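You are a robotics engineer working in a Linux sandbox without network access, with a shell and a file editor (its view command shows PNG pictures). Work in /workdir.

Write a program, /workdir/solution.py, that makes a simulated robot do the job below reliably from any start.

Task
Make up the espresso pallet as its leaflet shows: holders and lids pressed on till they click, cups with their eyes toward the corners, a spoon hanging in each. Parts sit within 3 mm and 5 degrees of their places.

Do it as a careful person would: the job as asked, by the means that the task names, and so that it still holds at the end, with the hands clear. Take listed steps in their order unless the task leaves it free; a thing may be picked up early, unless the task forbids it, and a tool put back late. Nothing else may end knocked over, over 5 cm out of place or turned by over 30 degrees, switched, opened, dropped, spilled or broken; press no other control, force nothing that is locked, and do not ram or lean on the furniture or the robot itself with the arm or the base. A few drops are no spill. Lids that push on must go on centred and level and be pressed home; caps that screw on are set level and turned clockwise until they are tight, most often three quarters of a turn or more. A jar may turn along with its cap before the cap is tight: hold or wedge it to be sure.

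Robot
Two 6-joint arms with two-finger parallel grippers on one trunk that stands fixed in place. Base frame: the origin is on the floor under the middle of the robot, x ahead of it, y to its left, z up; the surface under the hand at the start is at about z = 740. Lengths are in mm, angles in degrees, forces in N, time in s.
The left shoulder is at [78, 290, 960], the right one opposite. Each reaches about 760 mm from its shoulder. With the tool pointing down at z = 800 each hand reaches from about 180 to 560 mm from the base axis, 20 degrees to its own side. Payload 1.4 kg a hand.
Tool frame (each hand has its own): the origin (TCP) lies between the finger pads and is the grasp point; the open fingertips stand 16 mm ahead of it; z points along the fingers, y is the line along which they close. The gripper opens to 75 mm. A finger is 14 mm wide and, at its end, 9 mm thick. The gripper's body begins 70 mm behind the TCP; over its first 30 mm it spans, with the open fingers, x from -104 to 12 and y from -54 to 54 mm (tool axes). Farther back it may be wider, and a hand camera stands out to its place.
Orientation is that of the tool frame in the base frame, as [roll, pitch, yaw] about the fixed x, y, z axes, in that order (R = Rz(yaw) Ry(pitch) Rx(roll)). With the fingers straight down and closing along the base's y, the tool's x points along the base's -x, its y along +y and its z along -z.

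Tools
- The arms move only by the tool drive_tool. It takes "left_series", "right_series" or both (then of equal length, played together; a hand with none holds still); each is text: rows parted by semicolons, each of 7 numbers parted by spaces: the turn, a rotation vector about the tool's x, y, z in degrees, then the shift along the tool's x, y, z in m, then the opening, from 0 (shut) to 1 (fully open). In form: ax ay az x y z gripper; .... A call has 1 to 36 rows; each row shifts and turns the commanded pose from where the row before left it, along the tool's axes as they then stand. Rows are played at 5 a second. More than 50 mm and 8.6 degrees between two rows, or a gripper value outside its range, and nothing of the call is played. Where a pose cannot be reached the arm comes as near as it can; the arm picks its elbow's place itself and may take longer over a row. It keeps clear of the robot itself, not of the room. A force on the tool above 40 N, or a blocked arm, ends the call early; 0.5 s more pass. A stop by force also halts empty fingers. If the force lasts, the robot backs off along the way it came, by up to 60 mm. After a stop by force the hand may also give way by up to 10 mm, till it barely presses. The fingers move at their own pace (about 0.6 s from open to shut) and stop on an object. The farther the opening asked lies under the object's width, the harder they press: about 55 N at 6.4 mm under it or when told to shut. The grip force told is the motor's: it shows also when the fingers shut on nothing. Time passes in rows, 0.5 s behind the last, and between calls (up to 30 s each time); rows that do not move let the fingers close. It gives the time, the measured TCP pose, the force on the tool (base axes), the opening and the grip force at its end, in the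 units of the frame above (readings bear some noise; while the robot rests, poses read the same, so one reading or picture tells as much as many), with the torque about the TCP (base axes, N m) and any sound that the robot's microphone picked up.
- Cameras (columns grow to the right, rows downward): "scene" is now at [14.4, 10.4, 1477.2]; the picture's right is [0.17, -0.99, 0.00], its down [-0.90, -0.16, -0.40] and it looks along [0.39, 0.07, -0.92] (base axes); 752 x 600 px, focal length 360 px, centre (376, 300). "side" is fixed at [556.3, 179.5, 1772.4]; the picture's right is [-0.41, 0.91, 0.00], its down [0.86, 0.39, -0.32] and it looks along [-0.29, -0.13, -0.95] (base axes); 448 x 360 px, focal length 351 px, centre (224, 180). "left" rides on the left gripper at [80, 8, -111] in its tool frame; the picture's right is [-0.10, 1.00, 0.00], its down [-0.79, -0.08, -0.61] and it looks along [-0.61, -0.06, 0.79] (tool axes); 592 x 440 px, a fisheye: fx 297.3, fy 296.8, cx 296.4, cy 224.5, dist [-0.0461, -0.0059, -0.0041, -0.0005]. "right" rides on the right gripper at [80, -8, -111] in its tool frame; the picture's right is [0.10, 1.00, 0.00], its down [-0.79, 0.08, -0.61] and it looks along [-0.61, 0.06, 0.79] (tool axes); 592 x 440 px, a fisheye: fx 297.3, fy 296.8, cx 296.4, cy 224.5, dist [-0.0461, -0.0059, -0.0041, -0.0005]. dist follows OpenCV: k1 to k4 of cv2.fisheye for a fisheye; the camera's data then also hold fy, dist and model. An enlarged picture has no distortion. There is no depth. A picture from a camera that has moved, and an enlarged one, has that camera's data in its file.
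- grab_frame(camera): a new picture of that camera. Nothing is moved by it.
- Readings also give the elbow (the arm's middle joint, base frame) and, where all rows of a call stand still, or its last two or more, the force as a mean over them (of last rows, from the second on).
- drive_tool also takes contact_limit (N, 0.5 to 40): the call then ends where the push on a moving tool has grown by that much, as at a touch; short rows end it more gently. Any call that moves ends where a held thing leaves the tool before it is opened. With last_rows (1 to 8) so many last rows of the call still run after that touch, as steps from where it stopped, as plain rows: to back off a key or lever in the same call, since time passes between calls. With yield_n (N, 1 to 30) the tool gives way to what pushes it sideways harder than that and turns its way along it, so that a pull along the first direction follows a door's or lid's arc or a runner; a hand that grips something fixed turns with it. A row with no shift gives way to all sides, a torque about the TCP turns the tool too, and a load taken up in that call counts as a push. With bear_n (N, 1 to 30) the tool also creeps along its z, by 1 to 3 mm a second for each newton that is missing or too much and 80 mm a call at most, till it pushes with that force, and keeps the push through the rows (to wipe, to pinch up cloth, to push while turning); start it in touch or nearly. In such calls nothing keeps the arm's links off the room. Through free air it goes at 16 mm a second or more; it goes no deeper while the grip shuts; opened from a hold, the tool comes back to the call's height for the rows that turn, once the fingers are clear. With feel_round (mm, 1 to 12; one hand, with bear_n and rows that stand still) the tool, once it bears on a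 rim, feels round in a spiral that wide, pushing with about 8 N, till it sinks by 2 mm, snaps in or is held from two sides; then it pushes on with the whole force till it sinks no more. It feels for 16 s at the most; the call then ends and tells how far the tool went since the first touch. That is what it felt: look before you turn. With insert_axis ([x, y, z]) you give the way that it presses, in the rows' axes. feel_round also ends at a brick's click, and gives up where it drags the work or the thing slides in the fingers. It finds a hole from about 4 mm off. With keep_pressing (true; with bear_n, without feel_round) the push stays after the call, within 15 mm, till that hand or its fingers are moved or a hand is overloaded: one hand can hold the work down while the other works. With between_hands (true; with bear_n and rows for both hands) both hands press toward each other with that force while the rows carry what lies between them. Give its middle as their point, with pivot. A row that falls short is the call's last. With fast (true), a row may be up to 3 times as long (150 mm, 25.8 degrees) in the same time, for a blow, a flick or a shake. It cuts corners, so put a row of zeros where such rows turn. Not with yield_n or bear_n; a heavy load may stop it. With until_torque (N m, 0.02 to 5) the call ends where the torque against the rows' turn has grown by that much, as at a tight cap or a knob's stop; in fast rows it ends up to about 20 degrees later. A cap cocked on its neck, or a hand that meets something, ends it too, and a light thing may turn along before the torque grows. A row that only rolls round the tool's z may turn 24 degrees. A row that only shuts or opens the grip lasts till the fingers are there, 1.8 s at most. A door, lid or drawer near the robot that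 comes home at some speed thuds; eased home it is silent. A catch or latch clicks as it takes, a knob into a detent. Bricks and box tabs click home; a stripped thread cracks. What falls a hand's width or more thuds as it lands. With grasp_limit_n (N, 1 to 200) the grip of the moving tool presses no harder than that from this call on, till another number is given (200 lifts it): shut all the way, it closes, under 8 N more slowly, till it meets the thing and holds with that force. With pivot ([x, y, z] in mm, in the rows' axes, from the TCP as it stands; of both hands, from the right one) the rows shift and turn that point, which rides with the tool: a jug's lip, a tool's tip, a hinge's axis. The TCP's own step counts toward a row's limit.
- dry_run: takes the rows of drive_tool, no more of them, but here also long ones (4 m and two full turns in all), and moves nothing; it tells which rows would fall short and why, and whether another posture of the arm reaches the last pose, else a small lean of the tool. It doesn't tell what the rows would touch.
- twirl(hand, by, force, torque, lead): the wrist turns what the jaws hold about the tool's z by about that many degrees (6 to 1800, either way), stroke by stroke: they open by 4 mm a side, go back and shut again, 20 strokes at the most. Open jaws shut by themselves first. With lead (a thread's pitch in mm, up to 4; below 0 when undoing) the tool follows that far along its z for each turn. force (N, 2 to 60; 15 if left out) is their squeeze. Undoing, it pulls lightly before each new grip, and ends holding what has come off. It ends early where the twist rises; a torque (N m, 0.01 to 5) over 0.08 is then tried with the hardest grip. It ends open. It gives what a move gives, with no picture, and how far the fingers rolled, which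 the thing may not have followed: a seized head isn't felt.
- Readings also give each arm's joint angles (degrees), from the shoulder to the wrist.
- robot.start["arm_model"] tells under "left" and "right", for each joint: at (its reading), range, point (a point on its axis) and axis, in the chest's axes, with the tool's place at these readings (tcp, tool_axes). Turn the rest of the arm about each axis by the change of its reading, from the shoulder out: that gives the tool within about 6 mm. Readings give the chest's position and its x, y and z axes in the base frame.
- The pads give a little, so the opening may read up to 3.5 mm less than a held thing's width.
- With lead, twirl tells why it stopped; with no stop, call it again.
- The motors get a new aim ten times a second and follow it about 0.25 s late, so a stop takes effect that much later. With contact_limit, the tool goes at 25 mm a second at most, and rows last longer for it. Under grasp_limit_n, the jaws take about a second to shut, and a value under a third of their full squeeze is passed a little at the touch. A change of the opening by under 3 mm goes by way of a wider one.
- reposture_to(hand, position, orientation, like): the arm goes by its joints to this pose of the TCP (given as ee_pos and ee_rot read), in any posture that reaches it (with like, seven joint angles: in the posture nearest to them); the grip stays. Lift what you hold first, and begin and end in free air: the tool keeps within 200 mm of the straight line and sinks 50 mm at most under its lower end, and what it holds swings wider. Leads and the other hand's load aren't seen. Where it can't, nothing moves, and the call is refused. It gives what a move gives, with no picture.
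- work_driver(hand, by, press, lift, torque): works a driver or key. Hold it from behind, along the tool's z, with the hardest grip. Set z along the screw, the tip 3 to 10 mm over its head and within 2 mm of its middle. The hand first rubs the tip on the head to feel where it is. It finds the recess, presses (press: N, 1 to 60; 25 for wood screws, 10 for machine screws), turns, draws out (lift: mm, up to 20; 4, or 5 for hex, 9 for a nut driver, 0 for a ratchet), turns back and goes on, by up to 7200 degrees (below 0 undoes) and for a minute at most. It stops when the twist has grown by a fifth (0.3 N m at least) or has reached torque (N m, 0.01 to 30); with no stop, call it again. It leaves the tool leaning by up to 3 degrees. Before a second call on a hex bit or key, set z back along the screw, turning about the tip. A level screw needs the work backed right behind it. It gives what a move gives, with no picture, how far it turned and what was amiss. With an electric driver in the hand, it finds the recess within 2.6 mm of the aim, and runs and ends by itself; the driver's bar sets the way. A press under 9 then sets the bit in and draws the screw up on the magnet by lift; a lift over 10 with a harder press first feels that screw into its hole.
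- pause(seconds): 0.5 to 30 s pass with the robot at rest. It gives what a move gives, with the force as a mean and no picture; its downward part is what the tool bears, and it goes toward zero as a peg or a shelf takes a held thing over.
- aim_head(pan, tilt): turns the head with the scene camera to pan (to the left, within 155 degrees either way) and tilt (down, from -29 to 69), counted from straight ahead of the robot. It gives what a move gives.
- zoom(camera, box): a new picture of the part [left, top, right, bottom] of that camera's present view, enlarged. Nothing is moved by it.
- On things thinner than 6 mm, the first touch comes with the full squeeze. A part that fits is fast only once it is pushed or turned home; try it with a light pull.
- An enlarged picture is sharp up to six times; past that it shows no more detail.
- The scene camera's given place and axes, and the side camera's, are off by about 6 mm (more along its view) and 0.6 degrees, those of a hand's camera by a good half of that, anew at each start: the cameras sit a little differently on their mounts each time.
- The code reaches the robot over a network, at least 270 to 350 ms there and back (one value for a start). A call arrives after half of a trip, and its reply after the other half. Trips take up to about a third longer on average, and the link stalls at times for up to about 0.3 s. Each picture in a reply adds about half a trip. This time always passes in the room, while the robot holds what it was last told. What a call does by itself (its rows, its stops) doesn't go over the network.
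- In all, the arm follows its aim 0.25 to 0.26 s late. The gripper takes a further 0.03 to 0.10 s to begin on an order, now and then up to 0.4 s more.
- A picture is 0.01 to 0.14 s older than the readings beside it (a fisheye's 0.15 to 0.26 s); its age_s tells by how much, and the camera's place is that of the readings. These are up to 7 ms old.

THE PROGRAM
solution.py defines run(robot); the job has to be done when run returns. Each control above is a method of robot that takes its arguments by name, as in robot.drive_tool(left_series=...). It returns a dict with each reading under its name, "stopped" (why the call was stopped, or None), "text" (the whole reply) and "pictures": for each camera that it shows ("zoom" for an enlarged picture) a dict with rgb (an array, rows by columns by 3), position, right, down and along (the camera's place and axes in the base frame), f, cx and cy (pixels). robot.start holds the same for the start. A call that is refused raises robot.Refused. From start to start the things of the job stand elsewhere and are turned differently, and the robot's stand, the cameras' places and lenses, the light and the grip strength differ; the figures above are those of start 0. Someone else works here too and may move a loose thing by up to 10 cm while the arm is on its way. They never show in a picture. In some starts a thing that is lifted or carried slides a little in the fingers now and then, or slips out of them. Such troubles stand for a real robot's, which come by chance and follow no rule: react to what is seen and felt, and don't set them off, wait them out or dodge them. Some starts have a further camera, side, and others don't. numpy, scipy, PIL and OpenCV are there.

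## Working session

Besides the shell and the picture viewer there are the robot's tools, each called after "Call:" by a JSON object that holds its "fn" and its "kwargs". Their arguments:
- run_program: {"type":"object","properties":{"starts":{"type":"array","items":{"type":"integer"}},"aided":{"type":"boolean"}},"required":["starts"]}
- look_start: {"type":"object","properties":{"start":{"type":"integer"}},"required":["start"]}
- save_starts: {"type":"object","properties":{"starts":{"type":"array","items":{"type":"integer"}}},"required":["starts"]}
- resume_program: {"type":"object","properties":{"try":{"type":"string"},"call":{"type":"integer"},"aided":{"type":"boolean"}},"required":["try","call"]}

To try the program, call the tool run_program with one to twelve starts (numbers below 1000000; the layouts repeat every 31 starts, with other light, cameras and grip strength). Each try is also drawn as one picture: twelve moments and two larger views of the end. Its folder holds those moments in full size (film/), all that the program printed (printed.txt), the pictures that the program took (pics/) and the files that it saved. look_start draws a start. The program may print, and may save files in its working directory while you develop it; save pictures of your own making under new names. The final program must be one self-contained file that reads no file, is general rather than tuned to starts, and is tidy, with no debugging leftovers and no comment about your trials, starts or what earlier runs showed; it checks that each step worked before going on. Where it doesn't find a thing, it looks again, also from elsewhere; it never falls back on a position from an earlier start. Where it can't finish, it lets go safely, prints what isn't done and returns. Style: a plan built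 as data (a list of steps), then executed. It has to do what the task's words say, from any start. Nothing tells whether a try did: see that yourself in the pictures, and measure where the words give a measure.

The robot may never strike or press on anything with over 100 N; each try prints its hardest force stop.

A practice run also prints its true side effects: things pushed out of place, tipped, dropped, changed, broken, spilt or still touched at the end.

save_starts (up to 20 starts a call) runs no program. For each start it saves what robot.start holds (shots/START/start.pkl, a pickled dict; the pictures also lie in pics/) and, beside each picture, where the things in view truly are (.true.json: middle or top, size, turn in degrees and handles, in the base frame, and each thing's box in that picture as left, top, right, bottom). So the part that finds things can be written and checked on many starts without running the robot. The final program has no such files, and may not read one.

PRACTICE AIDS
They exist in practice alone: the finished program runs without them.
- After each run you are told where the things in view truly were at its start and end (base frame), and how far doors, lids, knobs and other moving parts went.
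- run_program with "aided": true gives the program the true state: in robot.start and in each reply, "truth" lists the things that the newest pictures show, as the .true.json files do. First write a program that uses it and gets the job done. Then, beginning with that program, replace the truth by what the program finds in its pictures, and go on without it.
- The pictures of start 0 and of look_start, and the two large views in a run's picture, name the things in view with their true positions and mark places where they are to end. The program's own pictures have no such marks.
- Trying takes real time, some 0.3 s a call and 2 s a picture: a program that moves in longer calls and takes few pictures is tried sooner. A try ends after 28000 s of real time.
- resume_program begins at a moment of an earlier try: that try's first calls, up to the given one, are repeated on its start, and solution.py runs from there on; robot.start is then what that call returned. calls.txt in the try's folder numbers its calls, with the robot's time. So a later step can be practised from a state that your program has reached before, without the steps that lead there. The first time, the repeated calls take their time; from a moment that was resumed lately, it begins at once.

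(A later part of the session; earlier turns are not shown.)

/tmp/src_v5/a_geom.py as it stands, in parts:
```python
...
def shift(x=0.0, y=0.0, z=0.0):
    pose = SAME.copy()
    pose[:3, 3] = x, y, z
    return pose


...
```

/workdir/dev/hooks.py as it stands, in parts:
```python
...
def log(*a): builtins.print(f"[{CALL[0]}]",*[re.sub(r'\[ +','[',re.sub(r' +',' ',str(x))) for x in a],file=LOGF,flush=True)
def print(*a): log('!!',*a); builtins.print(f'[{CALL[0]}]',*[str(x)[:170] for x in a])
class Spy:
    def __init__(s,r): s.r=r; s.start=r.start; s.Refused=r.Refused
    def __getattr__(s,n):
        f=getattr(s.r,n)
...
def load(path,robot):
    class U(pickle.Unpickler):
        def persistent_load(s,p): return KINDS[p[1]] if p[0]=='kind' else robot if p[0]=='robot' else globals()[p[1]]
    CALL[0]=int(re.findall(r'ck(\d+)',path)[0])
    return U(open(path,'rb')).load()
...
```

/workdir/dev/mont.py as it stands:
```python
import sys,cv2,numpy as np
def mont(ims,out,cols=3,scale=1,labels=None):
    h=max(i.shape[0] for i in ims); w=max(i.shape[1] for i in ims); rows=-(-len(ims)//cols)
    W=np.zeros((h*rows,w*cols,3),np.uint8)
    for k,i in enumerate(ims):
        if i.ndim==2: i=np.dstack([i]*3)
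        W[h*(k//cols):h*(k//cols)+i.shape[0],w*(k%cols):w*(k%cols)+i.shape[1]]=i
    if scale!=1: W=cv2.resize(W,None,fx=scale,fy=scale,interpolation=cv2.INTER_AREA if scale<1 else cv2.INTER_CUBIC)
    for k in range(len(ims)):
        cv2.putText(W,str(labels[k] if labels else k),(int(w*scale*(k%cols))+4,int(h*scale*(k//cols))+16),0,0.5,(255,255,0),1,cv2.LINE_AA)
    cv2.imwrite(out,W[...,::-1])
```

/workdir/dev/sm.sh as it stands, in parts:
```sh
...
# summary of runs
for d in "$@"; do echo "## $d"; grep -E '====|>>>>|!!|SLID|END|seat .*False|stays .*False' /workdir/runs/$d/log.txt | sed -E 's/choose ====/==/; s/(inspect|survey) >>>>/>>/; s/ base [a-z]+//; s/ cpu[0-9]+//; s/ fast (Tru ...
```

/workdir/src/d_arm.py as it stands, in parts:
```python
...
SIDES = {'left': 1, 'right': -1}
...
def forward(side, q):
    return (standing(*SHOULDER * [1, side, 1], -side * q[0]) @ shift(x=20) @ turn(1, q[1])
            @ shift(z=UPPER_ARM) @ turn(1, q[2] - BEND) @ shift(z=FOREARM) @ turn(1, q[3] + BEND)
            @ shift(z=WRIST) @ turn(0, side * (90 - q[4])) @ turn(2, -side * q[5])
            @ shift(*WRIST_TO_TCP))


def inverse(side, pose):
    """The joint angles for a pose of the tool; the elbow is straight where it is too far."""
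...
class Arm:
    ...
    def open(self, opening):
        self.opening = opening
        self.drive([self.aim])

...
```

```bash
cd /workdir; export OMP_NUM_THREADS=1 OPENBLAS_NUM_THREADS=1; cat > /tmp/reg2.py <<'E'
exec(open('/workdir/dev/lib.py').read())
np.set_printoptions(precision=2,suppress=True,linewidth=200)
X=[];Y=[]
for s in (63,64,70,37):
    L=open(f'/workdir/runs/020_start{s}/log.txt').read()
    bears={int(a):int(b) for a,b in re.findall(r'\[(\d+)\] bear (\d+)',L)}
    for call,name,aim,read,trail,F,M,q7,r,tag in pickle.load(open(f'/workdir/runs/020_start{s}/drives.pkl','rb')):
        if call not in bears: continue
        side=SIDES[name]; q=inverse(side,read); d=np.radians(inverse(side,aim)-inverse(side,read@trail)); T=forward(side,q)@shift(z=15)
        lev=np.array([((forward(side,q+e*.01)@shift(z=15))[2,3]-T[2,3])/np.radians(.01) for e in np.eye(6)])
        X.append((bears[call],F[2],-(lev*d)[:3].sum(),(lev[:3]**2).sum()/1e3,*lev[1:5]))
X=np.array(X); 
k=X[:,1]*X[:,3]/X[:,2]
for f in (7,11,15,19,23,27):
    m=X[:,0]==f; print(f,m.sum(),X[m,1].mean().round(1),X[m,1].std().round(1),'mm',X[m,2].mean().round(1),'K',np.median(k[m]).round())
print(np.polyfit(X[:,2]/X[:,3],X[:,1],1), X[::8,4:])
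E
python3 /tmp/reg2.py; for s in 63 64 70 37; do echo "## $s"; grep -E 'RESULT|!!|==== .*spoon|SLID' runs/020_start$s/log.txt | sed -E 's/choose ==== move//; s/ cost.*//; s/\[[-0-9. ]*\] (h)/\1/; s/-> \[[-0-9. ]*\]//; s/ cup \[.*\] \[\(\[([0-9., ]*)\]/ T/' | cut -c1-150; done
```

```text
7 16 2.9 1.6 mm 2.0 K 347.0
11 13 4.9 2.0 mm 3.3 K 322.0
15 11 7.0 1.6 mm 4.5 K 400.0
19 6 8.4 1.1 mm 5.6 K 340.0
23 3 9.1 1.0 mm 6.1 K 332.0
27 2 9.4 1.0 mm 5.5 K 326.0
[286.12   1.19] [[-459.05 -231.52   13.63    9.7 ]
 [-384.6  -289.26  -59.89   19.01]
 [-456.06 -329.02  -97.78   -2.09]
 [-453.93 -282.62  -36.69  -25.8 ]
 [-375.48 -214.63   -2.76  -17.17]
 [-345.38 -198.11    6.67   -4.16]
 [-348.61 -244.71  -11.13   16.68]]
## 63
[101] sight_load holder w53.8 t2.8 d[0.5 -0. 4.8 0.3 -3. -0. ] SLID 0.41/29 0.34/31 0.34/31 0.89/164
[193] !! Trouble with the lid at corner 4: the lid is not where it was.
[237] sight_load lid w58.0 t1.0 d[0. 0. 0. 1.9 -0.1 4.5] SLID 1.00/73 0.68/43 0.83/114
[241] sight_load lid w58.0 t0.7 d[-0. -0. -0. -1.9 0. -4.5] SLID 1.00/74 0.98/63 0.99/136
[245] sight_load lid w58.0 t0.4 d[0. 0. 0.1 1.9 -0. 4.3] SLID 1.00/73 0.68/43 0.84/115
[259] sight_load lid w58.0 t0.5 d[0. -0. -0. -1.9 -0. -4.4] SLID 1.00/74 0.98/64 0.99/137
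[275] !! Trouble with the lid at corner 4: the lid does not go home.
[406] !! Trouble with the lid at corner 2: the lid does not go home.
[491]  right spoon h0 p16  H-180 base cup drop 1.5
[546] RESULT (0.5, 3.3, 1.5) [0.1 0.6 -0.3 8.5 -6. 177.8] T, -141.0, 0)] 1076
[546]  right spoon h0 p8  H-180 base cup drop 8
[597] RESULT (0, 0, 8) [0.1 0.3 -0.2 5. -2.7 173.1] T, -139.0, 0)] 1177
[597]  left spoon h-180 p16  H0 base cup drop 2
[650] RESULT (2, 2.3, 2) [-0.2 -0.5 -0.1 -0.9 -5.9 -179. ] T, -47.0, 0)] 1274
[650]  left spoon h-180 p24  H-0 base cup drop 2
[705] RESULT (0, 0, 2) [-0.4 -0.4 0.3 -2.7 -2.6 -179.9] T, -47.0, 0)] 1364
[705]  left spoon h-180 p24  H-0 base cup drop 1.5
[791] sight_load spoon w17.8 t5.1 d[-0.2 0.1 -0.5 0.4 -4. -0.2] SLID 0.85/60 0.88/66 0.82/59 0.88/66
[795] sight_load spoon w17.8 t0.9 d[-0.6 -0.1 1.5 -0.4 4.3 0.1] SLID 0.80/71 0.85/94 0.76/69 0.89/99
[815] sight_load spoon w17.7 t4.4 d[3. 0.2 -4. 0.3 -3.2 -0.2] SLID 0.77/70 0.74/68 0.93/100 0.90/96
[826] !! trouble the spoon has left the fingers
[858]  right spoon h0 p16  H-180 base cup drop 8
[913]  left spoon h-180 p16  H-0 base cup drop 8
[969] RESULT (0, 0, 8) [0.4 0.4 -0. -4.4 5.2 -177.5] T, -49.0, 0)] 1833
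[969]  right spoon h0 p16  H-180 base cup drop 2
[1025] RESULT (2, 2.3, 2) [0.5 -0.1 -0.1 -9.1 -2. -178.7] T, -139.0, 0)] 1928
[1025]  right spoon h0 p8  H-180 base cup drop 2
[1078] RESULT (0, 0, 2) [0.3 0. 0.1 3.7 3.9 178.3] T, -139.0, 0)] 2016
[1078]  right spoon h0 p16  H-180 base cup drop 1.5
[1136] RESULT (0.5, 3.3, 1.5) [0.4 -0. -0.2 8.4 3.1 176.1] T, -139.0, 0)] 2111
[1136]  right spoon h0 p8  H-180 base cup drop 8
[1188] RESULT (0, 0, 8) [0. -0. 0. 4.9 4.6 178.8] T, -141.0, 0)] 2198
[1188]  left spoon h-180 p24  H-0 base cup drop 2
[1212] !! trouble the spoon does not come out of the cup
[1235]  left spoon h-180 p24  H-0 base cup drop 2
[1260] !! trouble the spoon does not come out of the cup
[1285]  left spoon h-180 p24  H-0 base cup drop 1.5
[1306] sight_load spoon w17.8 t4.5 d[0.9 -0.1 -0.7 -1.3 4.5 0.8] SLID 0.93/114 0.89/113 0.68/77 0.93/115
[1349] RESULT (0.5, 3.3, 1.5) [-0. 0.1 0.1 0.5 1. 176.9] T, -54.0, 0)] 2500
[1349]  left spoon h-180 p16  H0 base cup drop 8
[1363] !! trouble the left arm was stopped: out of reach
[1420]  right spoon h0 p16  H-180 base cup drop 2
[1475] RESULT (2, 2.3, 2) [-0.2 0.3 -0. 0.5 -1.2 178.4] T, -142.0, 0)] 2704
[1475]  right spoon h0 p16  H180 base cup drop 2
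[1529] RESULT (0, 0, 2) [0.5 0.2 -0. 2.7 -0.8 178.9] T, -143.0, 0)] 2796
[1533] !! Not done: the holder at corner 1 is not in place; the holder at corner 3 is not in place; the cup at corner 1 is not in place; the cup at co
## 64
[263]  right spoon h0 p53  H-180 base cup drop 2
[326] RESULT (0, 0, 2) [0.6 0.2 -0.3 11.3 -3.4 179.3] T, -136.0, 0)] 543
[326]  left spoon h0 p8  H-180 base cup drop 1.5
[344] !! trouble the spoon does not come out of the cup
[348]  left spoon h0 p8  H-180 base cup drop 8
[403] RESULT (0, 0, 8) [0.3 0.3 0.3 -4.8 -0.3 -178. ] T, -136.0, 0)] 675
[403]  left spoon h0 p8  H-180 base cup drop 2
[454] RESULT (2, 2.3, 2) [-0.6 0.2 0.6 -2.8 -0.6 -179.6] T, -136.0, 0)] 754
[454]  left spoon h0 p8  H-180 base cup drop 2
[508] RESULT (0, 0, 2) [-0.7 -0.3 0.1 -0.1 0.5 -178.3] T, -135.0, 0)] 845
[508]  left spoon h-180 p-0  H0 base cup drop 1.5
[570] RESULT (0.5, 3.3, 1.5) [0.8 -0.2 -0.3 -9.4 -4.5 -178.7] T, -141.0, 0)] 949
[570]  left spoon h0 p8  H-180 base cup drop 8
[621] RESULT (0, 0, 8) [0.1 -0.1 -0.1 5.4 -0.1 178.5] T, -141.0, 0)] 1039
[621]  left spoon h0 p8  H-180 base cup drop 2
[670] RESULT (2, 2.3, 2) [0.1 0.2 -0. -7. 4.5 -176.2] T, -142.0, 0)] 1126
[670]  left spoon h0 p8  H-180 base cup drop 2
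[720] RESULT (0, 0, 2) [-0.7 -0.8 0.3 -4. -3.4 -177.4] T, -141.0, 0)] 1212
[720]  left spoon h0 p8  H-180 base cup drop 1.5
[771] RESULT (0.5, 3.3, 1.5) [0.1 -0.7 -0.3 -6.2 -0.6 -176.3] T, -143.0, 0)] 1294
[771]  left spoon h0 p8  H-180 base cup drop 8
[821] RESULT (0, 0, 8) [-0.8 -0.3 0.4 0.2 -0.1 -176.1] T, -142.0, 0)] 1369
[821]  left spoon h-180 p-0  H0 base cup drop 2
[884] RESULT (2, 2.3, 2) [-0.2 -0.3 -0. -1.7 -1.6 -177.9] T, -143.0, 0)] 1473
[884]  left spoon h0 p8  H-180 base cup drop 2
[935] !! trouble the spoon does not lie in the fingers as it should
[967]  right spoon h0 p53  H-180 base cup drop 1.5
[1028] RESULT (0.5, 3.3, 1.5) [0.5 0.5 -0.3 6.9 -5.4 179.4] T, -154.0, 0)] 1728
[1028]  left spoon h0 p8  H-180 base cup drop 8
[1081] RESULT (0, 0, 8) [-0.5 -0.5 -0.1 -2.2 -1.2 -178.1] T, -153.0, 0)] 1814
[1081]  left spoon h0 p8  H-180 base cup drop 2
[1134] RESULT (2, 2.3, 2) [-0.4 -0.5 -0. -2. -1. -178.3] T, -154.0, 0)] 1896
[1134]  left spoon h0 p8  H-180 base cup drop 2
[1187] RESULT (0, 0, 2) [0.6 0. -0.2 -5.5 3.6 -178.8] T, -154.0, 0)] 1970
[1191] !! Not done: the holder at corner 1 is not in place; the holder at corner 2 is not in place; the holder at corner 3 is not in place; the cup at
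## 70
[287]  left spoon h0 p38  H180 base cup drop 8
[341] RESULT (0, 0, 8) [0.6 0.1 -0.3 5.5 0.2 179.7] T, 135.0, 0)] 565
[341]  left spoon h0 p8  H180 base cup drop 2
[396] RESULT (2, 2.3, 2) [0.2 0.2 -0.1 -5.2 -1.9 -179.4] T, 135.0, 0)] 658
[396]  left spoon h0 p8  H180 base cup drop 2
[448] RESULT (0, 0, 2) [0.5 -0.3 -0.1 7.9 4.8 177.7] T, 137.0, 0)] 744
[448]  left spoon h0 p8  H180 base cup drop 1.5
[502] RESULT (0.5, 3.3, 1.5) [-0. 0.2 -0. 5. -1.3 178.6] T, 136.0, 0)] 837
[502]  left spoon h0 p8  H180 base cup drop 8
[554] RESULT (0, 0, 8) [0.2 -0. 0.2 2. 0.3 176.7] T, 136.0, 0)] 925
[554]  left spoon h0 p8  H180 base cup drop 2
[604] RESULT (2, 2.3, 2) [-0.2 0.3 0. 2.4 -2.3 179.4] T, 136.0, 0)] 1015
[604]  left spoon h0 p8  H-180 base cup drop 2
[656] RESULT (0, 0, 2) [0. 0.1 -0.1 4.4 -0.5 179.3] T, 136.0, 0)] 1106
[656]  left spoon h0 p8  H-180 base cup drop 1.5
[709] RESULT (0.5, 3.3, 1.5) [0.2 -0.1 -0. 6.8 2.2 177.8] T, 135.0, 0)] 1198
[709]  left spoon h0 p8  H-180 base cup drop 8
[789] RESULT (0, 0, 8) [0.4 -0.3 -0.1 6.7 5.3 179.4] T, 136.0, 0)] 1327
[789]  left spoon h0 p8  H-180 base cup drop 2
[842] RESULT (2, 2.3, 2) [-0.2 0.3 0. -1.1 -0.5 179.6] T, 136.0, 0)] 1414
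[842]  left spoon h0 p8  H-180 base cup drop 2
[895] RESULT (0, 0, 2) [0.4 0.2 -0.2 5.8 -1.5 179.6] T, 136.0, 0)] 1499
[895]  left spoon h0 p8  H-180 base cup drop 1.5
[949] RESULT (0.5, 3.3, 1.5) [0.3 -0.3 -0. 6.4 3.7 177.4] T, 136.0, 0)] 1596
[949]  left spoon h0 p8  H-180 base cup drop 8
[1002] RESULT (0, 0, 8) [-0.3 0.1 0.1 1.8 0.4 178.4] T, 136.0, 0)] 1681
[1002]  left spoon h0 p8  H-180 base cup drop 2
[1056] RESULT (2, 2.3, 2) [-0.1 -0.1 0.3 0.8 4.9 179.6] T, 137.0, 0)] 1769
[1056]  left spoon h0 p8  H-180 base cup drop 2
[1110] RESULT (0, 0, 2) [-0. -0.1 0.3 -3.6 -4.6 -179.6] T, 138.0, 0)] 1853
[1110]  left spoon h0 p8  H-180 base cup drop 1.5
[1163] RESULT (0.5, 3.3, 1.5) [-0.5 0. 0.2 -4.3 3.2 177.8] T, 139.0, 0)] 1932
[1163]  left spoon h0 p16  H-180 base cup drop 8
[1220] RESULT (0, 0, 8) [-0.5 -1.5 1.3 5.1 14.6 178.2] T, 139.0, 0)] 2018
[1223] !! Not done: the holder at corner 1 is not in place; the holder at corner 2 is not in place; the holder at corner 4 is not in place; the cup at
## 37
[155]  right spoon h0 p16  H180 base cup drop 2
[172] sight_load spoon w18.0 t3.7 d[2.3 0.1 -5.1 -3.2 -1.7 0.9] SLID 0.78/78 0.60/67 0.47/56 0.79/78
[181] sight_load spoon w18.0 t6.6 d[-3.7 0.6 5.4 0.3 5.2 -0.4] SLID 0.79/52 0.76/73 0.90/95 0.88/92
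[219] RESULT (2, 2.3, 2) [-0. 0.3 -0.1 2.3 -3. 178.7] T, -140.0, 0)] 494
[219]  left spoon h0 p8  H180 base cup drop 2
[270] RESULT (0, 0, 2) [0.4 0.3 -0. -3.5 5.5 -177.9] T, -139.0, 0)] 576
[270]  left spoon h0 p8  H-180 base cup drop 1.5
[321] RESULT (0.5, 3.3, 1.5) [0.4 0.4 0. -8.2 6.2 -178.9] T, -138.0, 0)] 659
[321]  left spoon h0 p-0  H-180 base cup drop 8
[372] RESULT (0, 0, 8) [-0. 0.2 0.1 4.7 -5. 179.6] T, -139.0, 0)] 739
[372]  left spoon h0 p8  H180 base cup drop 2
[423] RESULT (2, 2.3, 2) [-0.3 -0.3 0. -6.2 -2.2 -177.1] T, -138.0, 0)] 828
[423]  right spoon h0 p8  H180 base cup drop 2
[480] RESULT (0, 0, 2) [0.1 0.1 -0.1 8.4 3.8 175.1] T, -139.0, 0)] 926
[480]  right spoon h0 p8  H180 base cup drop 1.5
[520] sight_load spoon w17.8 t5.2 d[-0.3 0.1 0.3 -0.3 4.4 -0. ] SLID 0.75/47 0.78/40 0.85/60 0.85/60
[524] sight_load spoon w17.8 t1.2 d[0.2 -0.3 -0.2 -0.7 -4.1 0.2] SLID 0.74/70 0.59/50 0.51/39 0.79/73
[533] !! trouble the right arm was stopped: stopped in row 1 (right hand): the held thing left the tool; the commanded pose is now the measured one
[559]  right spoon h0 p31  H-180 base cup drop 8
[599] sight_load spoon w17.7 t8.9 d[0.8 -0.2 -1.2 -1.8 8.7 1.2] SLID 0.85/111 0.84/70 0.73/101 0.89/118
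[633] sight_load spoon w17.6 t11.1 d[-0.7 0.1 0.8 -1.8 11.6 1.1] SLID 0.80/74 0.80/109 0.85/117 0.87/120
[653] !! trouble the spoon has left the fingers
[684]  right spoon h0 p31  H-180 base cup drop 2
[702] sight_load spoon w17.8 t2.5 d[3.7 -0.6 -4.6 -1.1 -2.6 0.7] SLID 0.89/106 0.93/107 0.82/103 0.92/105
[702] !! trouble the hand has no room with the spoon lying so in it
[720] sight_load spoon w17.7 t5.4 d[-2.7 0.4 3.5 1.7 6.8 -1. ] SLID 0.88/107 0.64/72 0.87/107 0.91/110
[741] sight_load spoon w17.5 t4.3 d[-4.1 0.3 4.7 1.7 5.2 -1. ] SLID 0.80/70 0.78/67 0.83/74 0.81/71
[744] sight_load spoon w17.5 t7.1 d[1.8 0. -2. 0.2 2.6 -0.1] SLID 0.87/111 0.87/112 0.63/78 0.90/114
[769] sight_load spoon w17.2 t2.3 d[-3.4 0.3 3.9 0.7 -0.3 -0.7] SLID 0.77/70 0.77/71 0.67/66 0.76/71
[772] sight_load spoon w17.3 t4.3 d[0.9 -0. -0.8 0. 6.3 0.5] SLID 0.68/89 0.65/83 0.65/79 0.82/107
[814]  right spoon h0 p38  H-180 base cup drop 2
[857] sight_load spoon w18.1 t11.4 d[-0.2 -0. -0. 0.1 12.4 0.3] SLID 0.92/86 0.79/65 0.96/126 0.95/125
[898] sight_load spoon w17.8 t13.6 d[-0.7 0.2 0.5 0.9 15.8 -0.3] SLID 0.93/89 0.89/65 0.81/51 0.91/88
[902] !! trouble the hand has no room with the spoon lying so in it
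[953]  right spoon h0 p38  H-180 base cup drop 1.5
[993] !! trouble the spoon has left the fingers
[1020] !! trouble no move
[1023] !! Not done: the holder at corner 1 is not in place; the holder at corner 2 is not in place; the holder at corner 3 is not in place; the cup at
```

```bash
cd /workdir; cat > /tmp/res.py <<'E'
import re,sys
for s in (63,64,70,37):
    print('##',s); pre=None
    for l in open(f'/workdir/runs/020_start{s}/log.txt'):
        if ' PRE ' in l:
            v=re.findall(r'PRE \[(.*?)\] w (\S+)',l)[0]; t=re.findall(r"\('(\w+)', \[(.*?)\], (\S+), (\S+?)\)",l)
            pre=(v[0],' '.join(f'{a}:{d}' for a,b,c,d in t))
        if 'RESULT' in l:
            v=re.findall(r'\[(\d+)\] RESULT (\(.*?\)) \[(.*?)\]',l)[0]; t=re.findall(r"\(\[(.*?)\], (\S+), (\S+?)\)",l)
            print(v[0],v[1].replace(' ',''),'pre',pre[0],pre[1],'| post',' '.join(v[2].split()[3:5]),'T',t[0][2] if len(t)>1 else None)
E
python3 /tmp/res.py
```

```text
## 63
546 (0.5,3.3,1.5) pre 2.7 0.7 -0.3 0.9 0.4 -179.9 cup:3 oon:1 | post 8.5 -6. T 6
597 (0,0,8) pre 0.4 0.4 8.2 -0.1 0.4 180.  cup:0 oon:1 | post 5. -2.7 T 3
650 (2,2.3,2) pre -0.3 0.2 3.5 -3.3 0.7 179.9 cup:0 oon:3 | post -0.9 -5.9 T 5
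705 (0,0,2) pre -0.8 -0. 1.8 0.3 -0.3 -179.8 cup:0 oon:1 | post -2.7 -2.6 T 3
969 (0,0,8) pre -0.5 0.6 8.6 0.4 0.4 179.8 cup:0 oon:0 oon:91 | post -4.4 5.2 T 5
1025 (2,2.3,2) pre 2.6 -0.6 1.4 -3.2 -0.2 179.9 cup:4 oon:1 | post -9.1 -2. T 5
1078 (0,0,2) pre 0.6 -1. 1.1 -0.1 0.2 -179.9 cup:0 oon:0 | post 3.7 3.9 T 3
1136 (0.5,3.3,1.5) pre 3.9 -0.6 2.3 -0.6 -0.1 179.9 cup:3 oon:1 | post 8.4 3.1 T 5
1188 (0,0,8) pre 0.5 -1.3 9.5 -0.2 -0.2 -179.8 cup:0 oon:0 | post 4.9 4.6 T 4
1349 (0.5,3.3,1.5) pre 2.8 -1.4 2.7 -1. 0.1 179.6 cup:3 oon:0 oon:91 | post 0.5 1. T 2
1475 (2,2.3,2) pre 2. -0.3 1. -2.5 0. 179.9 cup:1 oon:2 | post 0.5 -1.2 T 1
1529 (0,0,2) pre 0.6 -0.3 1.5 0.1 -0.1 179.8 cup:0 oon:0 | post 2.7 -0.8 T 2
## 64
326 (0,0,2) pre -0.1 2.1 2.2 -0.2 0.2 179.8 cup:1 oon:1 | post 11.3 -3.4 T 7
403 (0,0,8) pre 0.5 0.5 9.2 0.2 0.1 179.9 cup:0 oon:1 | post -4.8 -0.3 T 3
454 (2,2.3,2) pre 1.2 -0.1 3. 2.9 -0. -179.9 cup:2 oon:2 | post -2.8 -0.6 T 1
508 (0,0,2) pre -0.5 -0.1 1.9 0.5 -0.1 -179.9 cup:0 oon:1 | post -0.1 0.5 T 1
570 (0.5,3.3,1.5) pre 1.8 -2.2 3.1 0.9 -0.1 -179.9 cup:1 oon:0 | post -9.4 -4.5 T 7
621 (0,0,8) pre -0.3 -0.1 7.9 0.1 -0.5 -179.8 cup:0 oon:1 | post 5.4 -0.1 T 3
670 (2,2.3,2) pre 1.9 0.1 1.6 -3.4 0.5 179.9 cup:3 oon:3 | post -7. 4.5 T 4
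720 (0,0,2) pre -0.5 -1.7 1.9 0.2 -0. -180.  cup:0 oon:2 | post -4. -3.4 T 3
771 (0.5,3.3,1.5) pre 2.9 -1.3 2.1 -1.1 0.1 179.9 cup:3 oon:2 | post -6.2 -0.6 T 3
821 (0,0,8) pre -0.9 -0.2 8.7 0.1 0.2 -179.7 cup:0 oon:1 | post 0.2 -0.1 T 1
884 (2,2.3,2) pre 0.4 -1.8 3.1 -3.1 0.1 179.8 cup:1 oon:2 | post -1.7 -1.6 T 2
1028 (0.5,3.3,1.5) pre 2.3 0.2 2. -0.3 0. 179.8 cup:2 oon:1 | post 6.9 -5.4 T 6
1081 (0,0,8) pre -0.5 -0.7 8.5 -0. -0. 179.9 cup:0 oon:0 | post -2.2 -1.2 T 1
1134 (2,2.3,2) pre 2.6 -0.9 2. 3.4 -0.1 -179.9 cup:2 oon:3 | post -2. -1. T 1
1187 (0,0,2) pre 0.4 0.1 2.3 -0. -0.3 179.8 cup:0 oon:0 | post -5.5 3.6 T 3
## 70
341 (0,0,8) pre -0. -0.5 8.1 0.1 -0.2 179.9 oon:1 cup:0 | post 5.5 0.2 T 3
396 (2,2.3,2) pre 1.4 -0.5 2.4 2.6 -0.1 -179.8 oon:2 cup:1 | post -5.2 -1.9 T 3
448 (0,0,2) pre 1.5 0. 2.3 -0.1 -0.1 -179.9 oon:0 cup:1 | post 7.9 4.8 T 6
502 (0.5,3.3,1.5) pre 4.2 0.8 1.6 -1.1 -0.1 180.  oon:2 cup:4 | post 5. -1.3 T 2
554 (0,0,8) pre 1.2 -1. 8.3 -0.2 -0.2 -180.  oon:1 cup:0 | post 2. 0.3 T 1
604 (2,2.3,2) pre 2.2 0.7 1.1 3.2 -0.1 -180.  oon:3 cup:2 | post 2.4 -2.3 T 2
656 (0,0,2) pre 0.8 0.3 2.8 0.2 -0.2 179.9 oon:1 cup:0 | post 4.4 -0.5 T 2
709 (0.5,3.3,1.5) pre 3. -0.4 1.3 -0.3 0.1 180.  oon:1 cup:2 | post 6.8 2.2 T 3
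789 (0,0,8) pre 1.1 0.4 9. 0.1 0.1 179.9 oon:1 cup:0 | post 6.7 5.3 T 4
842 (2,2.3,2) pre 2.4 0.2 1.8 3.3 -0.1 -179.7 oon:2 cup:1 | post -1.1 -0.5 T 2
895 (0,0,2) pre 2. 1. 1.4 -0.1 0.1 -179.9 oon:0 cup:1 | post 5.8 -1.5 T 3
949 (0.5,3.3,1.5) pre 3.9 -0.6 1.5 -0.4 0. 180.  oon:1 cup:3 | post 6.4 3.7 T 4
1002 (0,0,8) pre 0.8 0. 8.2 0.1 -0.3 179.9 oon:1 cup:0 | post 1.8 0.4 T 1
1056 (2,2.3,2) pre 1. -0.2 1.7 -3. -0.4 179.9 oon:3 cup:0 | post 0.8 4.9 T 2
1110 (0,0,2) pre 0.2 0.8 2. -0.2 -0. -179.9 oon:1 cup:0 | post -3.6 -4.6 T 2
1163 (0.5,3.3,1.5) pre 4.2 0.9 0.5 -0.8 -0.4 179.9 oon:2 cup:4 | post -4.3 3.2 T 5
1220 (0,0,8) pre 0.1 -0.1 8.6 -0.2 -0.2 180.  oon:2 cup:0 | post 5.1 14.6 T 2
## 37
219 (2,2.3,2) pre 2.7 0.7 2.2 3.1 -0. -179.9 cup:4 oon:1 | post 2.3 -3. T 2
270 (0,0,2) pre 0. 0.8 1.1 -0.3 -0.2 -179.9 cup:0 oon:0 | post -3.5 5.5 T 4
321 (0.5,3.3,1.5) pre 2.8 1.9 1.9 -1. 0.4 180.  cup:2 oon:1 | post -8.2 6.2 T 6
372 (0,0,8) pre 0.3 1.5 8.7 -0.1 0.3 180.  cup:0 oon:1 | post 4.7 -5. T 4
423 (2,2.3,2) pre 1.8 -1.1 1.7 -3.2 0.3 179.4 cup:3 oon:2 | post -6.2 -2.2 T 3
480 (0,0,2) pre -1. 1.3 3.2 0.2 0.3 179.8 cup:0 oon:1 | post 8.4 3.8 T 4
```

```bash
cd /workdir; f(){ awk -v a=$2 -v b=$3 '{n=substr($1,2,length($1)-2)+0} n>=a&&n<=b' runs/020_start$1/log.txt | grep -v 'refit plate' | cut -c1-170; echo; }; f 63 715 827; f 64 895 936
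```

```text
[715] refit spoon True [475.5 4.4 850.8] y132.2 t2.6 d[0.2 0. 0.1 -0.1] 1.00/32 1.00/32
[717]  drive {'grasp_limit_n': 12} F [0.7, -1.3, 0.1] z 861.4 w 18.1  
[719] stays cup True 0.93/95
[720] sight_load spoon w17.6 t2.5 d[-0.7 0.2 0.2 0. -1.1 0. ] 0.92/103 0.91/105 0.69/71 0.88/98
[723] refit cup True [450. 28.5 774.4] y-47.7 t0.9 d[0. 0.1 -0. -0. ] 0.91/94 0.14/3 0.67/147
[724] sight_load spoon w17.6 t0.9 d[0. 0. 0. 0. 0. -0.] 0.90/105 0.89/103 0.56/69 0.88/98
[728] refit cup True [451.3 30.4 774.4] y-47.6 t0.8 d[-0. 0.2 -0. -0. ] 0.87/97 0.00/0 0.69/136
[729] sight_load spoon w17.6 t1.2 d[0. 0. -0. -0. 0.1 0. ] 0.83/73 0.80/72 0.88/87 0.87/85
[730] line_up n9 (0, 0) [-0.2 -0.6 60.5 -0. -0.1 0. ] 
[736] lower [-0.4 -0. 52.4 -0.1 0.1 -0. ] 
[737] strays 1.4 1.00/96
[738] lower [-1. 0. 51.7 -0.1 0.2 -0. ] 
[739] strays 1.2 1.00/99
[740] lower [0.1 0.4 48.4 -0. -0. -0.1] 
[741] strays 1.2 1.00/99
[743] lower [-0.3 0.1 46.8 -0.1 -0. -0. ] 
[744] strays 1.3 1.00/100
[746] refit cup True [450.3 29.6 774.1] y-47.9 t0.7 d[-0. -0. 0. -0.] 0.90/108 0.00/0 0.80/154
[747] sight_load spoon w17.6 t1.3 d[-0. -0. -0. 0. 0. -0.] 0.85/62 0.89/67 0.79/58 0.84/63
[749] lower [-12.2 -0.2 40.2 -0. 2.7 0.3] 
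[749] seat spoon False n19 
[752] refit cup True [449.7 28.2 774.6] y-48.1 t0.5 d[-0.1 0.1 0.2 0. ] 0.87/96 0.00/0 0.58/121
[753] sight_load spoon w17.6 t3.9 d[0.2 -0.2 0. 0.1 0.2 -0.1] 0.88/98 0.90/106 0.61/71 0.86/96
[756] refit cup True [449.6 28.6 773.8] y-48.2 t0.3 d[-0. 0.1 0.1 -0. ] 0.86/96 0.00/0 0.59/124
[757] sight_load spoon w17.6 t1.2 d[0. 0. -0. 0. 0. -0.] 0.80/78 0.76/71 0.93/103 0.86/96
[760] refit cup True [450.3 29.4 774.3] y-48.1 t0.3 d[-0.1 0. 0. 0. ] 0.89/100 0.00/0 0.64/127
[761] sight_load spoon w17.6 t1.0 d[0. 0. -0. -0. 0. 0.] 0.85/76 0.80/71 0.77/68 0.85/78
[762] line_up n12 (0, 0) [-0. -0.2 60.8 -0.2 -0.1 0.3] 
[767] lower [0.9 -0.3 53. -0.1 -0.3 0.3] 
[768] strays 0.5 1.00/95
[769] lower [-0.6 -0.6 51.4 -0.2 0.1 0.3] 
[770] strays 3.9 0.99/102
[770] seat spoon False n8 
[773] refit cup True [450.4 29.9 774.2] y-48.0 t0.4 d[0. -0. -0. -0.] 0.88/97 0.00/0 0.58/122
[774] sight_load spoon w17.8 t1.6 d[-1.2 0.2 0.8 0.4 -0.7 -0.2] 0.89/99 0.74/70 0.86/96 0.88/98
[775] line_up n4 (-1.7, 0) [-1.1 -0. 59.9 0.1 0.1 -0.1] 
[779] lower [-0.8 0. 53.2 0.1 0.1 -0.2] 
[780] strays 0.4 1.00/95
[781] lower [-0.4 0.5 50.8 0.1 0. -0.2] 
[782] strays 1.0 1.00/95
[784] lower [-1.1 0.3 49.6 0.1 0.1 -0.2] 
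[785] strays 1.1 1.00/97
[787] lower [-1.1 -0.2 46.3 0.1 0.2 -0.2] 
[788] strays 0.5 1.00/101
[790] refit cup True [450.3 29.8 774.3] y-48.3 t0.2 d[0.2 -0. -0.2 -0. ] 0.93/113 0.00/0 0.76/145
[791] sight_load spoon w17.8 t5.1 d[-0.2 0.1 -0.5 0.4 -4. -0.2] SLID 0.85/60 0.88/66 0.82/59 0.88/66
[791] seat spoon False n16 
[794] refit cup True [450.6 29.4 774.5] y-48.2 t0.2 d[0. -0. -0. -0.] 0.88/98 0.00/0 0.62/130
[795] sight_load spoon w17.8 t0.9 d[-0.6 -0.1 1.5 -0.4 4.3 0.1] SLID 0.80/71 0.85/94 0.76/69 0.89/99
[798] refit cup True [450.2 29. 774.5] y-48.3 t0.2 d[-0. -0. -0. 0.] 0.92/102 0.00/0 0.70/138
[799] sight_load spoon w17.8 t0.8 d[-0. 0. 0. -0. -0. 0.] 0.86/73 0.83/71 0.88/74 0.84/73
[800] line_up n8 (1.7, 0) [1.8 0.2 60. 0. -0. 0.1] 
[805] lower [2.7 0.2 51.6 0. 0.1 0.1] 
[806] strays 0.3 0.99/99
[806] lower [2.8 0.6 51.6 0.1 0.1 0.1] 
[807] strays 0.3 0.99/99
[810] lower [0.2 -0.5 49.7 -0.1 0.5 0. ] 
[811] strays 4.0 0.97/102
[811] seat spoon False n11 
[814] refit cup True [450.4 29.4 774.5] y-48.3 t0.2 d[0.2 -0. 0. 0. ] 0.88/99 0.00/0 0.68/144
[815] sight_load spoon w17.7 t4.4 d[3. 0.2 -4. 0.3 -3.2 -0.2] SLID 0.77/70 0.74/68 0.93/100 0.90/96
[819] refit cup True [450.3 29.1 774.6] y-48.3 t0.3 d[0. 0.1 0. -0. ] 0.93/94 0.00/0 0.73/141
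[820] sight_load spoon w17.7 t0.6 d[0. 0. 0. -0. 0. 0.] 0.83/72 0.80/70 0.85/82 0.89/87
[821] line_up n9 (-3.2, 0) [-2. 0.5 59.4 0.1 -0.2 -0.1] 
[826]  drive  F [6.9, -4.8, 1.7] z 911.7 w 0.0 row 1 the held thing left the tool; the commanded pose is now the measured one 
[826] lower [-2. 0.5 50.5 0.1 -0. -0. ] 
[826] seat spoon EXC n5 
[826] !! trouble the spoon has left the fingers

[896]  drive {'grasp_limit_n': 12} F [0.0, -0.3, 0.6] z 862.2 w 17.8  
[898] stays cup True 0.93/88
[899] sight_load spoon w17.8 t0.9 d[0.6 -0.2 0.3 -0.1 0.4 0. ] 0.97/91 0.97/91
[902] refit cup True [386.1 62.2 775.8] y-143.2 t0.3 d[-0.1 0. -0.1 0.4] 0.80/76 0.97/101 0.87/194
[903] sight_load spoon w17.3 t1.6 d[1.7 -0.2 -1.1 0.8 -0.8 -0.2] 0.86/80 0.62/64 0.58/48 0.87/81
[907] refit cup True [385.3 61.7 774.9] y-143.1 t0.3 d[-0.2 0. -0.1 0.3] 0.93/77 0.99/103 0.92/195
[908] sight_load spoon w17.3 t0.3 d[-0. 0. 0. -0. -0.1 0. ] 0.82/75 0.72/73 0.53/31 0.76/71
[911] refit cup True [385.8 62.4 775.1] y-142.9 t0.3 d[0. -0.1 -0.1 0.1] 0.94/75 0.96/90 0.93/182
[912] sight_load spoon w17.3 t0.5 d[0. 0. 0. 0. 0. 0.] 0.59/52 0.70/72 0.51/28 0.83/77
[913] line_up n13 (0, 0) [-0.1 -0.2 60.2 -0.2 0.1 0. ] 
[918] lower [0.6 0. 53.3 -0.1 0.1 0. ] 
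[919] strays 0.5 1.00/55
[920] lower [0.5 0.4 50.4 -0.1 0.1 0. ] 
[921] strays 0.4 1.00/55
[922] lower [0. 0.6 49.5 -0.1 0.1 0. ] 
[923] strays 0.2 1.00/56
[925] lower [0.4 0.6 46.4 -0.1 0.1 0. ] 
[926] strays 0.1 1.00/59
[928] refit cup True [385.8 62.3 774.8] y-143.2 t0.5 d[0.2 -0.1 -0.1 -0.2] 0.82/70 0.87/73 0.85/154
[929] sight_load spoon w17.3 t0.4 d[0. 0. 0. -0. -0. 0.] 0.79/48 0.75/53 0.71/39 0.81/56
[930]  drive  F [-1.2, -0.6, 6.6] z 900.0 w 17.2  
[931] lower [-7.5 6.4 37.3 0.7 1.6 0.4] 
[931] seat spoon False n18 
[934] refit cup True [385.7 61.8 775.7] y-153.3 t0.5 d[0.3 0.1 0.5 -10.1] 0.84/67 0.90/63 0.86/141
[935] sight_load spoon EXC w17.1 t2.0 d[0. 0. 0. -0. 0. 0.] 0.41/24 0.29/18 0.27/19 0.27/13
[935] line_up n3 (0, 0) [-7.6 -0.7 61.7 0.1 1.5 10.3] 
[935] !! trouble the spoon does not lie in the fingers as it should
```

```bash
cd /workdir; f(){ awk -v a=$2 -v b=$3 '{n=substr($1,2,length($1)-2)+0} n>=a&&n<=b' runs/020_start$1/log.txt | grep -v 'refit plate' | cut -c1-170; echo; }; f 37 492 534; f 37 570 654; f 37 965 994
```

```text
[492]  drive {'grasp_limit_n': 12} F [0.0, 0.4, -0.2] z 861.4 w 17.9  
[494] stays cup True 0.93/88
[495] sight_load spoon w17.9 t5.3 d[0. 0.1 0.1 -0.1 0. 0. ] 0.97/89 0.97/89
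[498] refit cup True [336.6 63.9 775. ] y-139.2 t0.6 d[0.1 -0.1 -0.1 -0.1] 0.93/78 0.91/95 0.87/188
[499] sight_load spoon w17.9 t1.3 d[-0. 0. -0. -0. 0. 0.] 0.97/89 0.97/89
[502] refit cup True [337. 63.8 774.4] y-139.3 t0.7 d[0. 0.1 -0.1 0. ] 0.95/75 0.91/86 0.85/169
[503] sight_load spoon w17.9 t0.9 d[-0. 0. 0. -0. -0. 0.] 0.72/63 0.76/73 0.67/55 0.84/77
[504] line_up n8 (0, 0) [-0.8 0.1 61. 0.1 -0. -0. ] 
[509] lower [-0.8 0.8 52.4 0.1 -0. -0. ] 
[510] strays 0.7 1.00/52
[511] lower [-0.8 0.9 50.5 0.1 -0. -0. ] 
[512] strays 0.4 1.00/53
[514] lower [0.3 0.3 48.2 0.2 -0.2 -0.1] 
[515] strays 1.3 1.00/57
[516] lower [-0.4 -0.4 46.5 0.1 -0. -0. ] 
[517] strays 1.6 1.00/59
[519] refit cup True [337.9 63.2 774.1] y-139.1 t0.4 d[-0.2 0.3 0. 0.4] 0.95/81 0.84/65 0.90/156
[520] sight_load spoon w17.8 t5.2 d[-0.3 0.1 0.3 -0.3 4.4 -0. ] SLID 0.75/47 0.78/40 0.85/60 0.85/60
[520] seat spoon False n16 
[523] refit cup True [338.3 63.5 774.2] y-138.7 t0.4 d[-0.2 0.1 -0. 0.3] 0.95/73 0.86/68 0.94/161
[524] sight_load spoon w17.8 t1.2 d[0.2 -0.3 -0.2 -0.7 -4.1 0.2] SLID 0.74/70 0.59/50 0.51/39 0.79/73
[527] refit cup True [336.7 64.5 774.1] y-138.4 t0.2 d[-0.2 0. -0. 0.1] 0.99/77 0.89/84 0.89/172
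[528] sight_load spoon w17.8 t0.7 d[0. -0. 0. 0. 0.1 -0. ] 0.77/75 0.56/49 0.67/39 0.77/71
[531] refit cup True [336.4 64.7 774.1] y-138.4 t0.2 d[-0. 0. -0. 0.] 0.96/75 0.88/82 0.94/177
[532] sight_load spoon w17.8 t1.5 d[-0.2 -0.2 0.5 -0.3 1. 0. ] 0.61/53 0.74/73 0.70/40 0.84/78
[533]  drive  F [-3.8, -3.3, -1.5] z 922.1 w 0.2 row 1 the held thing left the tool; the commanded pose is now the measured one 
[533] line_up n12 (0, 0) [-0.5 -0.8 60.6 0.1 0.6 0.2] 
[533] !! trouble the right arm was stopped: stopped in row 1 (right hand): the held thing left the tool; the commanded pose is now the measured one

[570]  drive {'grasp_limit_n': 12} F [0.9, 0.2, -0.8] z 824.3 w 18.1  
[572] stays rack True 0.81/293
[573] sight_load spoon w18.1 t0.5 d[-0.7 0.4 -0.8 -0. 0.2 0. ] 0.94/113 0.95/114
[576] refit cup True [338.2 65. 774.7] y-138.8 t0.2 d[0.2 0.2 -0.1 0. ] 0.77/96 0.52/53 0.68/177
[577] sight_load spoon w17.7 t0.6 d[-0.4 0.2 1.1 0.8 0.6 -0.5] 0.91/110 0.75/80 0.86/106 0.91/110
[578] settle n1 miss [0.4 -0.9 -2.5 -0.1 -0.1 -0.2] 
[581] refit cup True [338.5 65.3 774.2] y-138.6 t0.1 d[0.1 0.3 -0.1 0.4] 0.85/102 0.61/60 0.76/184
[582] sight_load spoon w17.7 t0.3 d[-0. 0. -0. -0. -0. 0.] 0.93/112 0.93/111
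[583] line_up n9 (0, 0) [-0.3 0.1 59.6 0.1 0.1 0. ] 
[587] lower [-0.1 0.3 53. 0.1 0.1 0. ] 
[588] strays 1.2 0.92/68
[591] lower [1.6 0.5 50.2 0.1 -0.3 0.1] 
[592] strays 0.7 0.70/52
[592] lower [1.6 -0.3 49.5 0.2 -0.3 0.1] 
[593] strays 0.6 0.71/52
[595] lower [1.2 -0.2 46.7 0.2 -0.1 0.1] 
[596] strays 1.4 0.89/59
[598] refit cup True [339.4 64.5 774.7] y-135.8 t0.5 d[0.8 0. -0.1 2.7] 0.65/66 0.57/51 0.63/136
[599] sight_load spoon w17.7 t8.9 d[0.8 -0.2 -1.2 -1.8 8.7 1.2] SLID 0.85/111 0.84/70 0.73/101 0.89/118
[599] seat spoon False n16 
[602] refit cup True [340.2 65.1 775.3] y-138.8 t0.4 d[0.2 0.3 -0.2 -2.9] 0.82/93 0.75/50 0.78/161
[603] sight_load spoon w17.7 t8.8 d[-0. -0. -0. 0. 0. -0.] 0.91/120 0.75/91 0.90/116 0.89/117
[606] refit cup True [339.1 66.8 775. ] y-138.7 t0.1 d[0.4 0.5 -0.1 0.1] 0.84/100 0.60/58 0.74/171
[607] sight_load spoon w17.7 t0.4 d[0. 0. 0. 0. -0.1 -0. ] 0.94/124 0.95/125
[610] refit cup True [339.3 66.8 774.5] y-138.6 t0.1 d[0.3 0.3 -0.1 0.1] 0.85/103 0.63/57 0.75/171
[611] sight_load spoon w17.7 t0.3 d[-0. -0. 0. 0. -0. -0.] 0.94/124 0.93/123
[614] refit cup True [340.1 67.4 774.8] y-138.6 t0.3 d[0.3 0.3 -0. 0. ] 0.91/108 0.69/61 0.80/180
[615] sight_load spoon w17.7 t0.2 d[0. 0. 0. 0. -0. -0.] 0.93/123 0.93/123
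[616] line_up n16 (0, 0) [-0.4 -0.3 59.3 0.1 -0.1 0.2] 
[621] lower [0.3 0.2 52.3 0.1 -0.4 0.2] 
[622] strays 1.2 0.92/68
[622] lower [0.6 -0.5 51.2 0.2 -0.4 0.3] 
[623] strays 1.3 0.92/68
[626] lower [2.9 0.3 49.4 0.2 -0.7 0.3] 
[627] strays 1.2 0.51/38
[629] lower [1.1 -0.9 45.4 0.1 -0.5 0.2] 
[630] strays 2.5 0.86/60
[632] refit cup True [341.6 65.9 774. ] y-138.9 t0.4 d[0.4 0.1 0. -0.1] 0.82/94 0.66/51 0.79/172
[633] sight_load spoon w17.6 t11.1 d[-0.7 0.1 0.8 -1.8 11.6 1.1] SLID 0.80/74 0.80/109 0.85/117 0.87/120
[633] seat spoon False n17 
[636] refit cup True [341.7 66.5 774.6] y-138.8 t0.5 d[0.1 0.1 -0. -0. ] 0.86/101 0.69/51 0.81/176
[637] sight_load spoon w17.6 t10.5 d[-0. 0. 0. 0. -0. -0.] 0.88/121 0.73/94 0.85/72 0.88/121
[640] refit cup True [340. 67. 775.1] y-138.5 t0.7 d[-0.5 -0.8 -0.3 0.3] 0.67/85 0.67/66 0.67/153
[641] sight_load spoon w17.6 t0.4 d[-0. -0. 0. -0. -0. 0.] 0.89/125 0.88/82 0.92/125 0.91/125
[642] line_up n8 (-1.7, 0) [-0.7 0.5 60.7 -0.1 -0.1 -0.2] 
[648] lower [-0.5 0.6 52.5 -0.1 -0.4 -0.2] 
[649] strays 0.5 0.67/46
[649] lower [-0.1 -0.8 51.3 -0.1 -0.4 -0. ] 
[650] strays 1.1 0.68/46
[653]  drive  F [-0.6, -0.6, -0.3] z 907.3 w 9.1 row 1 the held thing left the tool; the commanded pose is now the measured one ['heard: thud']
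[653] lower [0.3 0. 48.6 -0.2 -0.5 -0.1] 
[653] seat spoon EXC n11 
[653] !! trouble the spoon has left the fingers

[966] stays rack True 0.87/100
[967] sight_load spoon w18.2 t1.6 d[-0.3 0.1 -2. 0.7 -0.2 -0.6] 0.62/73 0.88/113 0.62/69 0.96/120
[970] refit cup True [342.1 68.2 773.8] y-145.3 t1.1 d[-0.2 -0. -0. -0.3] 0.77/95 0.69/68 0.71/178
[971] sight_load spoon w17.4 t2.0 d[0.6 -0.1 -0.6 -0.7 -0.5 0.6] 0.93/115 0.89/110 0.68/79 0.93/114
[975] refit cup True [341.1 68.5 773.8] y-145.8 t1.1 d[-0.1 -0.2 -0. -0.4] 0.76/89 0.72/71 0.74/177
[976] sight_load spoon w17.2 t0.5 d[0. -0.2 0. 0.1 0. -0.1] 0.84/102 0.82/64 0.75/88 0.69/84
[979] refit cup True [341.2 68.6 774.1] y-145.7 t1.3 d[0. 0. -0.1 -0.1] 0.69/81 0.71/68 0.71/165
[980] sight_load spoon w17.2 t1.5 d[0.3 0. -0.4 0.2 2. -0.2] 0.89/71 0.74/87 0.80/99 0.87/106
[983] refit cup True [340.9 68.9 774.4] y-145.9 t0.9 d[0. 0. -0.2 -0.1] 0.72/88 0.81/62 0.80/173
[984] sight_load spoon w17.2 t0.4 d[0. 0. -0. 0. 0.1 -0. ] 0.86/75 0.93/112 0.81/103 0.93/114
[985] line_up n17 (0, 0) [1.4 0.1 60.4 0.2 -0.4 0.1] 
[990] lower [1.1 -0.3 53.1 0.2 -0.4 0.1] 
[991] strays 1.9 0.77/57
[993]  drive  F [-0.8, -3.2, -0.4] z 904.4 w 1.8 row 1 the held thing left the tool; the commanded pose is now the measured one ['heard: thud']
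[993] lower [0.7 -0.6 49.6 0. -0.3 0. ] 
[993] seat spoon EXC n8 
[993] !! trouble the spoon has left the fingers
```

```bash
cd /workdir; cat dev/show.py dev/ov.py; ls runs/020_start63/pics | sed -n '1,3p;300,306p'
```

```text
exec(open('/workdir/dev/ov.py').read())
mont([overlay(sys.argv[1],int(c)) for c in sys.argv[2:]],'/tmp/m.png',3,0.85,sys.argv[2:])
exec(open('/workdir/dev/lib.py').read())
K={k.name:k for k in (HOLDER,CUP,LID,SPOON,RACK,PLATE,LEAFLET)}
@functools.cache
def run_pics(run):
    calls=[l.split() for l in open(f'/workdir/runs/{run}/calls.txt') if l.split() and l.split()[0].isdigit()]
    pc=[int(c[0]) for c in calls if c[3] in('zoom','grab_frame')]
    fs=sorted(glob.glob(f'/workdir/runs/{run}/pics/*.png'),key=lambda f:int(f.split('/')[-1].split('_')[0]))
    fs=[f for f in fs if not f.split('/')[-1].startswith('000')]
    return dict(zip(pc[::-1],fs[::-1]))
@functools.cache
def seen(run): return {s[0]:s for s in pickle.load(open(f'/workdir/runs/{run}/seen.pkl','rb'))}
def pic_of(run,call):
    s=seen(run)[call]; P=loadpic(run_pics(run)[call]); P.pose=s[3]@s[5]; return P,s
def overlay(run,call,up=1):
    P,s=pic_of(run,call); k=K[s[2].split()[-1]]; H=moved(hand_model(s[4]),s[3])
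    m=k.whole
    if k is PLATE: m=[q for nm,p in s[8] if abs(apply(inv(s[7]),p[:3,3])[:2]).max()<90 for q in moved(K[nm].whole,inv(s[7])@p)]
    return draw(P,m,s[7],H,up)
def bundle(make,p0,views,fixed=(),doubt=(20,20,20,3,3,3),widths=(1.5,1.,.7,.5,.4),sig=1.5):
    names=[k for k in p0 if k not in fixed]; p=dict(p0); poses=[v[1] for v in views]
    mk=lambda p:[make(p,*v[2:]) for v in views] if len(views[0])>2 else [make(p)]*len(views)
    dbs=doubt if np.ndim(doubt)==2 else [doubt]*len(views)
    for w in widths:
        ms=mk(p); E=[]
        for i,v in enumerate(views):
            P=v[0]; m=ms[i]; H_=getattr(P,'hid',()); poses[i]=P.fit(m,poses[i],dbs[i],H_,reach=w*2).pose
            o=P.outline(m,poses[i],H_); px,n=P.normals(poses[i],*o[:3]); s=P.scale_at(poses[i][:3,3]); g,c=P.edges(px,n,o[3],max(2,w*s)); k=c>.2
            E.append((px[k]+n[k]*g[k,None],n[k],c[k],px[k],s,o[0][k]))
        from scipy.spatial import cKDTree
        def resid(m,i,pose):
            P=views[i][0]; eye=apply(inv(pose),P.pose[:3,3]); A=[];N=[]
            for solid,at in m:
                if solid.cue:
                    st=solid.step; solid.step=.15; a,t=solid.outline(apply(inv(at),eye)); solid.step=st
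                    a=apply(at,a); A.append(a); N.append(t@at[:3,:3].T)
            A=np.vstack(A);N=np.vstack(N); k=cKDTree(A).query(E[i][5])[1]
            px=P.project(apply(pose,A[k])); n=unit(P.project(apply(pose,A[k]+.2*N[k]))-px)[:,::-1]*[1,-1]; n*=np.sign(np.sum(n*E[i][1],1))[:,None]
            return np.sum((px-E[i][0])*n,1)*np.sqrt(E[i][2])/E[i][4]
        r0=[resid(ms[i],i,poses[i]) for i in range(len(views))]; off=np.r_[0,np.cumsum([len(r) for r in r0])]; r=np.concatenate(r0)
        J=np.zeros((len(r),len(names)+6*len(views)))
        for j,k in enumerate(names):
            mm=mk({**p,k:p[k]+.05}); J[:,j]=((np.concatenate([resid(mm[i],i,poses[i]) for i in range(len(views))])-r)/.05).clip(-3,3)
        for i in range(len(views)):
            for j in range(6): J[off[i]:off[i+1],len(names)+6*i+j]=(resid(ms[i],i,poses[i]@from_twist(np.eye(6)[j]*.02))-r0[i])/.02
        x=np.zeros(J.shape[1]); pr=np.r_[[1/sig**2]*len(names),1/np.square(dbs).ravel()]; d0=np.r_[[p[k]-p0[k] for k in names],np.zeros(6*len(views))]
        for it in range(8):
            W=1/(1+((r+J@x)/(w/2.5))**2)**2/.15**2; H=J.T*W@J+np.diag(pr); x=np.linalg.solve(H,-J.T*W@r-pr*d0)
        for j,k in enumerate(names): p[k]+=x[j]
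        for i in range(len(views)): poses[i]=poses[i]@from_twist(x[len(names)+6*i:][:6])
    sd=np.sqrt(np.diag(inv(H)))
    print(' '.join(f'{k}={p[k]:.2f}({sd[j]:.2f})' for j,k in enumerate(names)),'med res',np.median(abs(r+J@x)).round(3))
    return p,poses
def view(run,call,but=()):
    P,s=pic_of(run,call); P.hid=moved(hand_model(s[4]+2*(s[4]<60)),s[3]); return P,s[7]
def view_in(run,call):
    P,s=pic_of(run,call); P.hid=moved(hand_model(s[4]+2*(s[4]<60)),s[3])+[q for nm,p in s[8] if nm!='leaflet' and not(nm==s[2].split()[-1] and norm(p[:3,3]-s[7][:3,3])<12) for q in moved(K[nm].bulk,p)]+BOARD; return P,s[7]
000_left.json
000_left.png
000_right.json
1179_zoom.png
1185_zoom.json
1185_zoom.png
1189_zoom.json
1189_zoom.png
1190_zoom.json
1190_zoom.png
```

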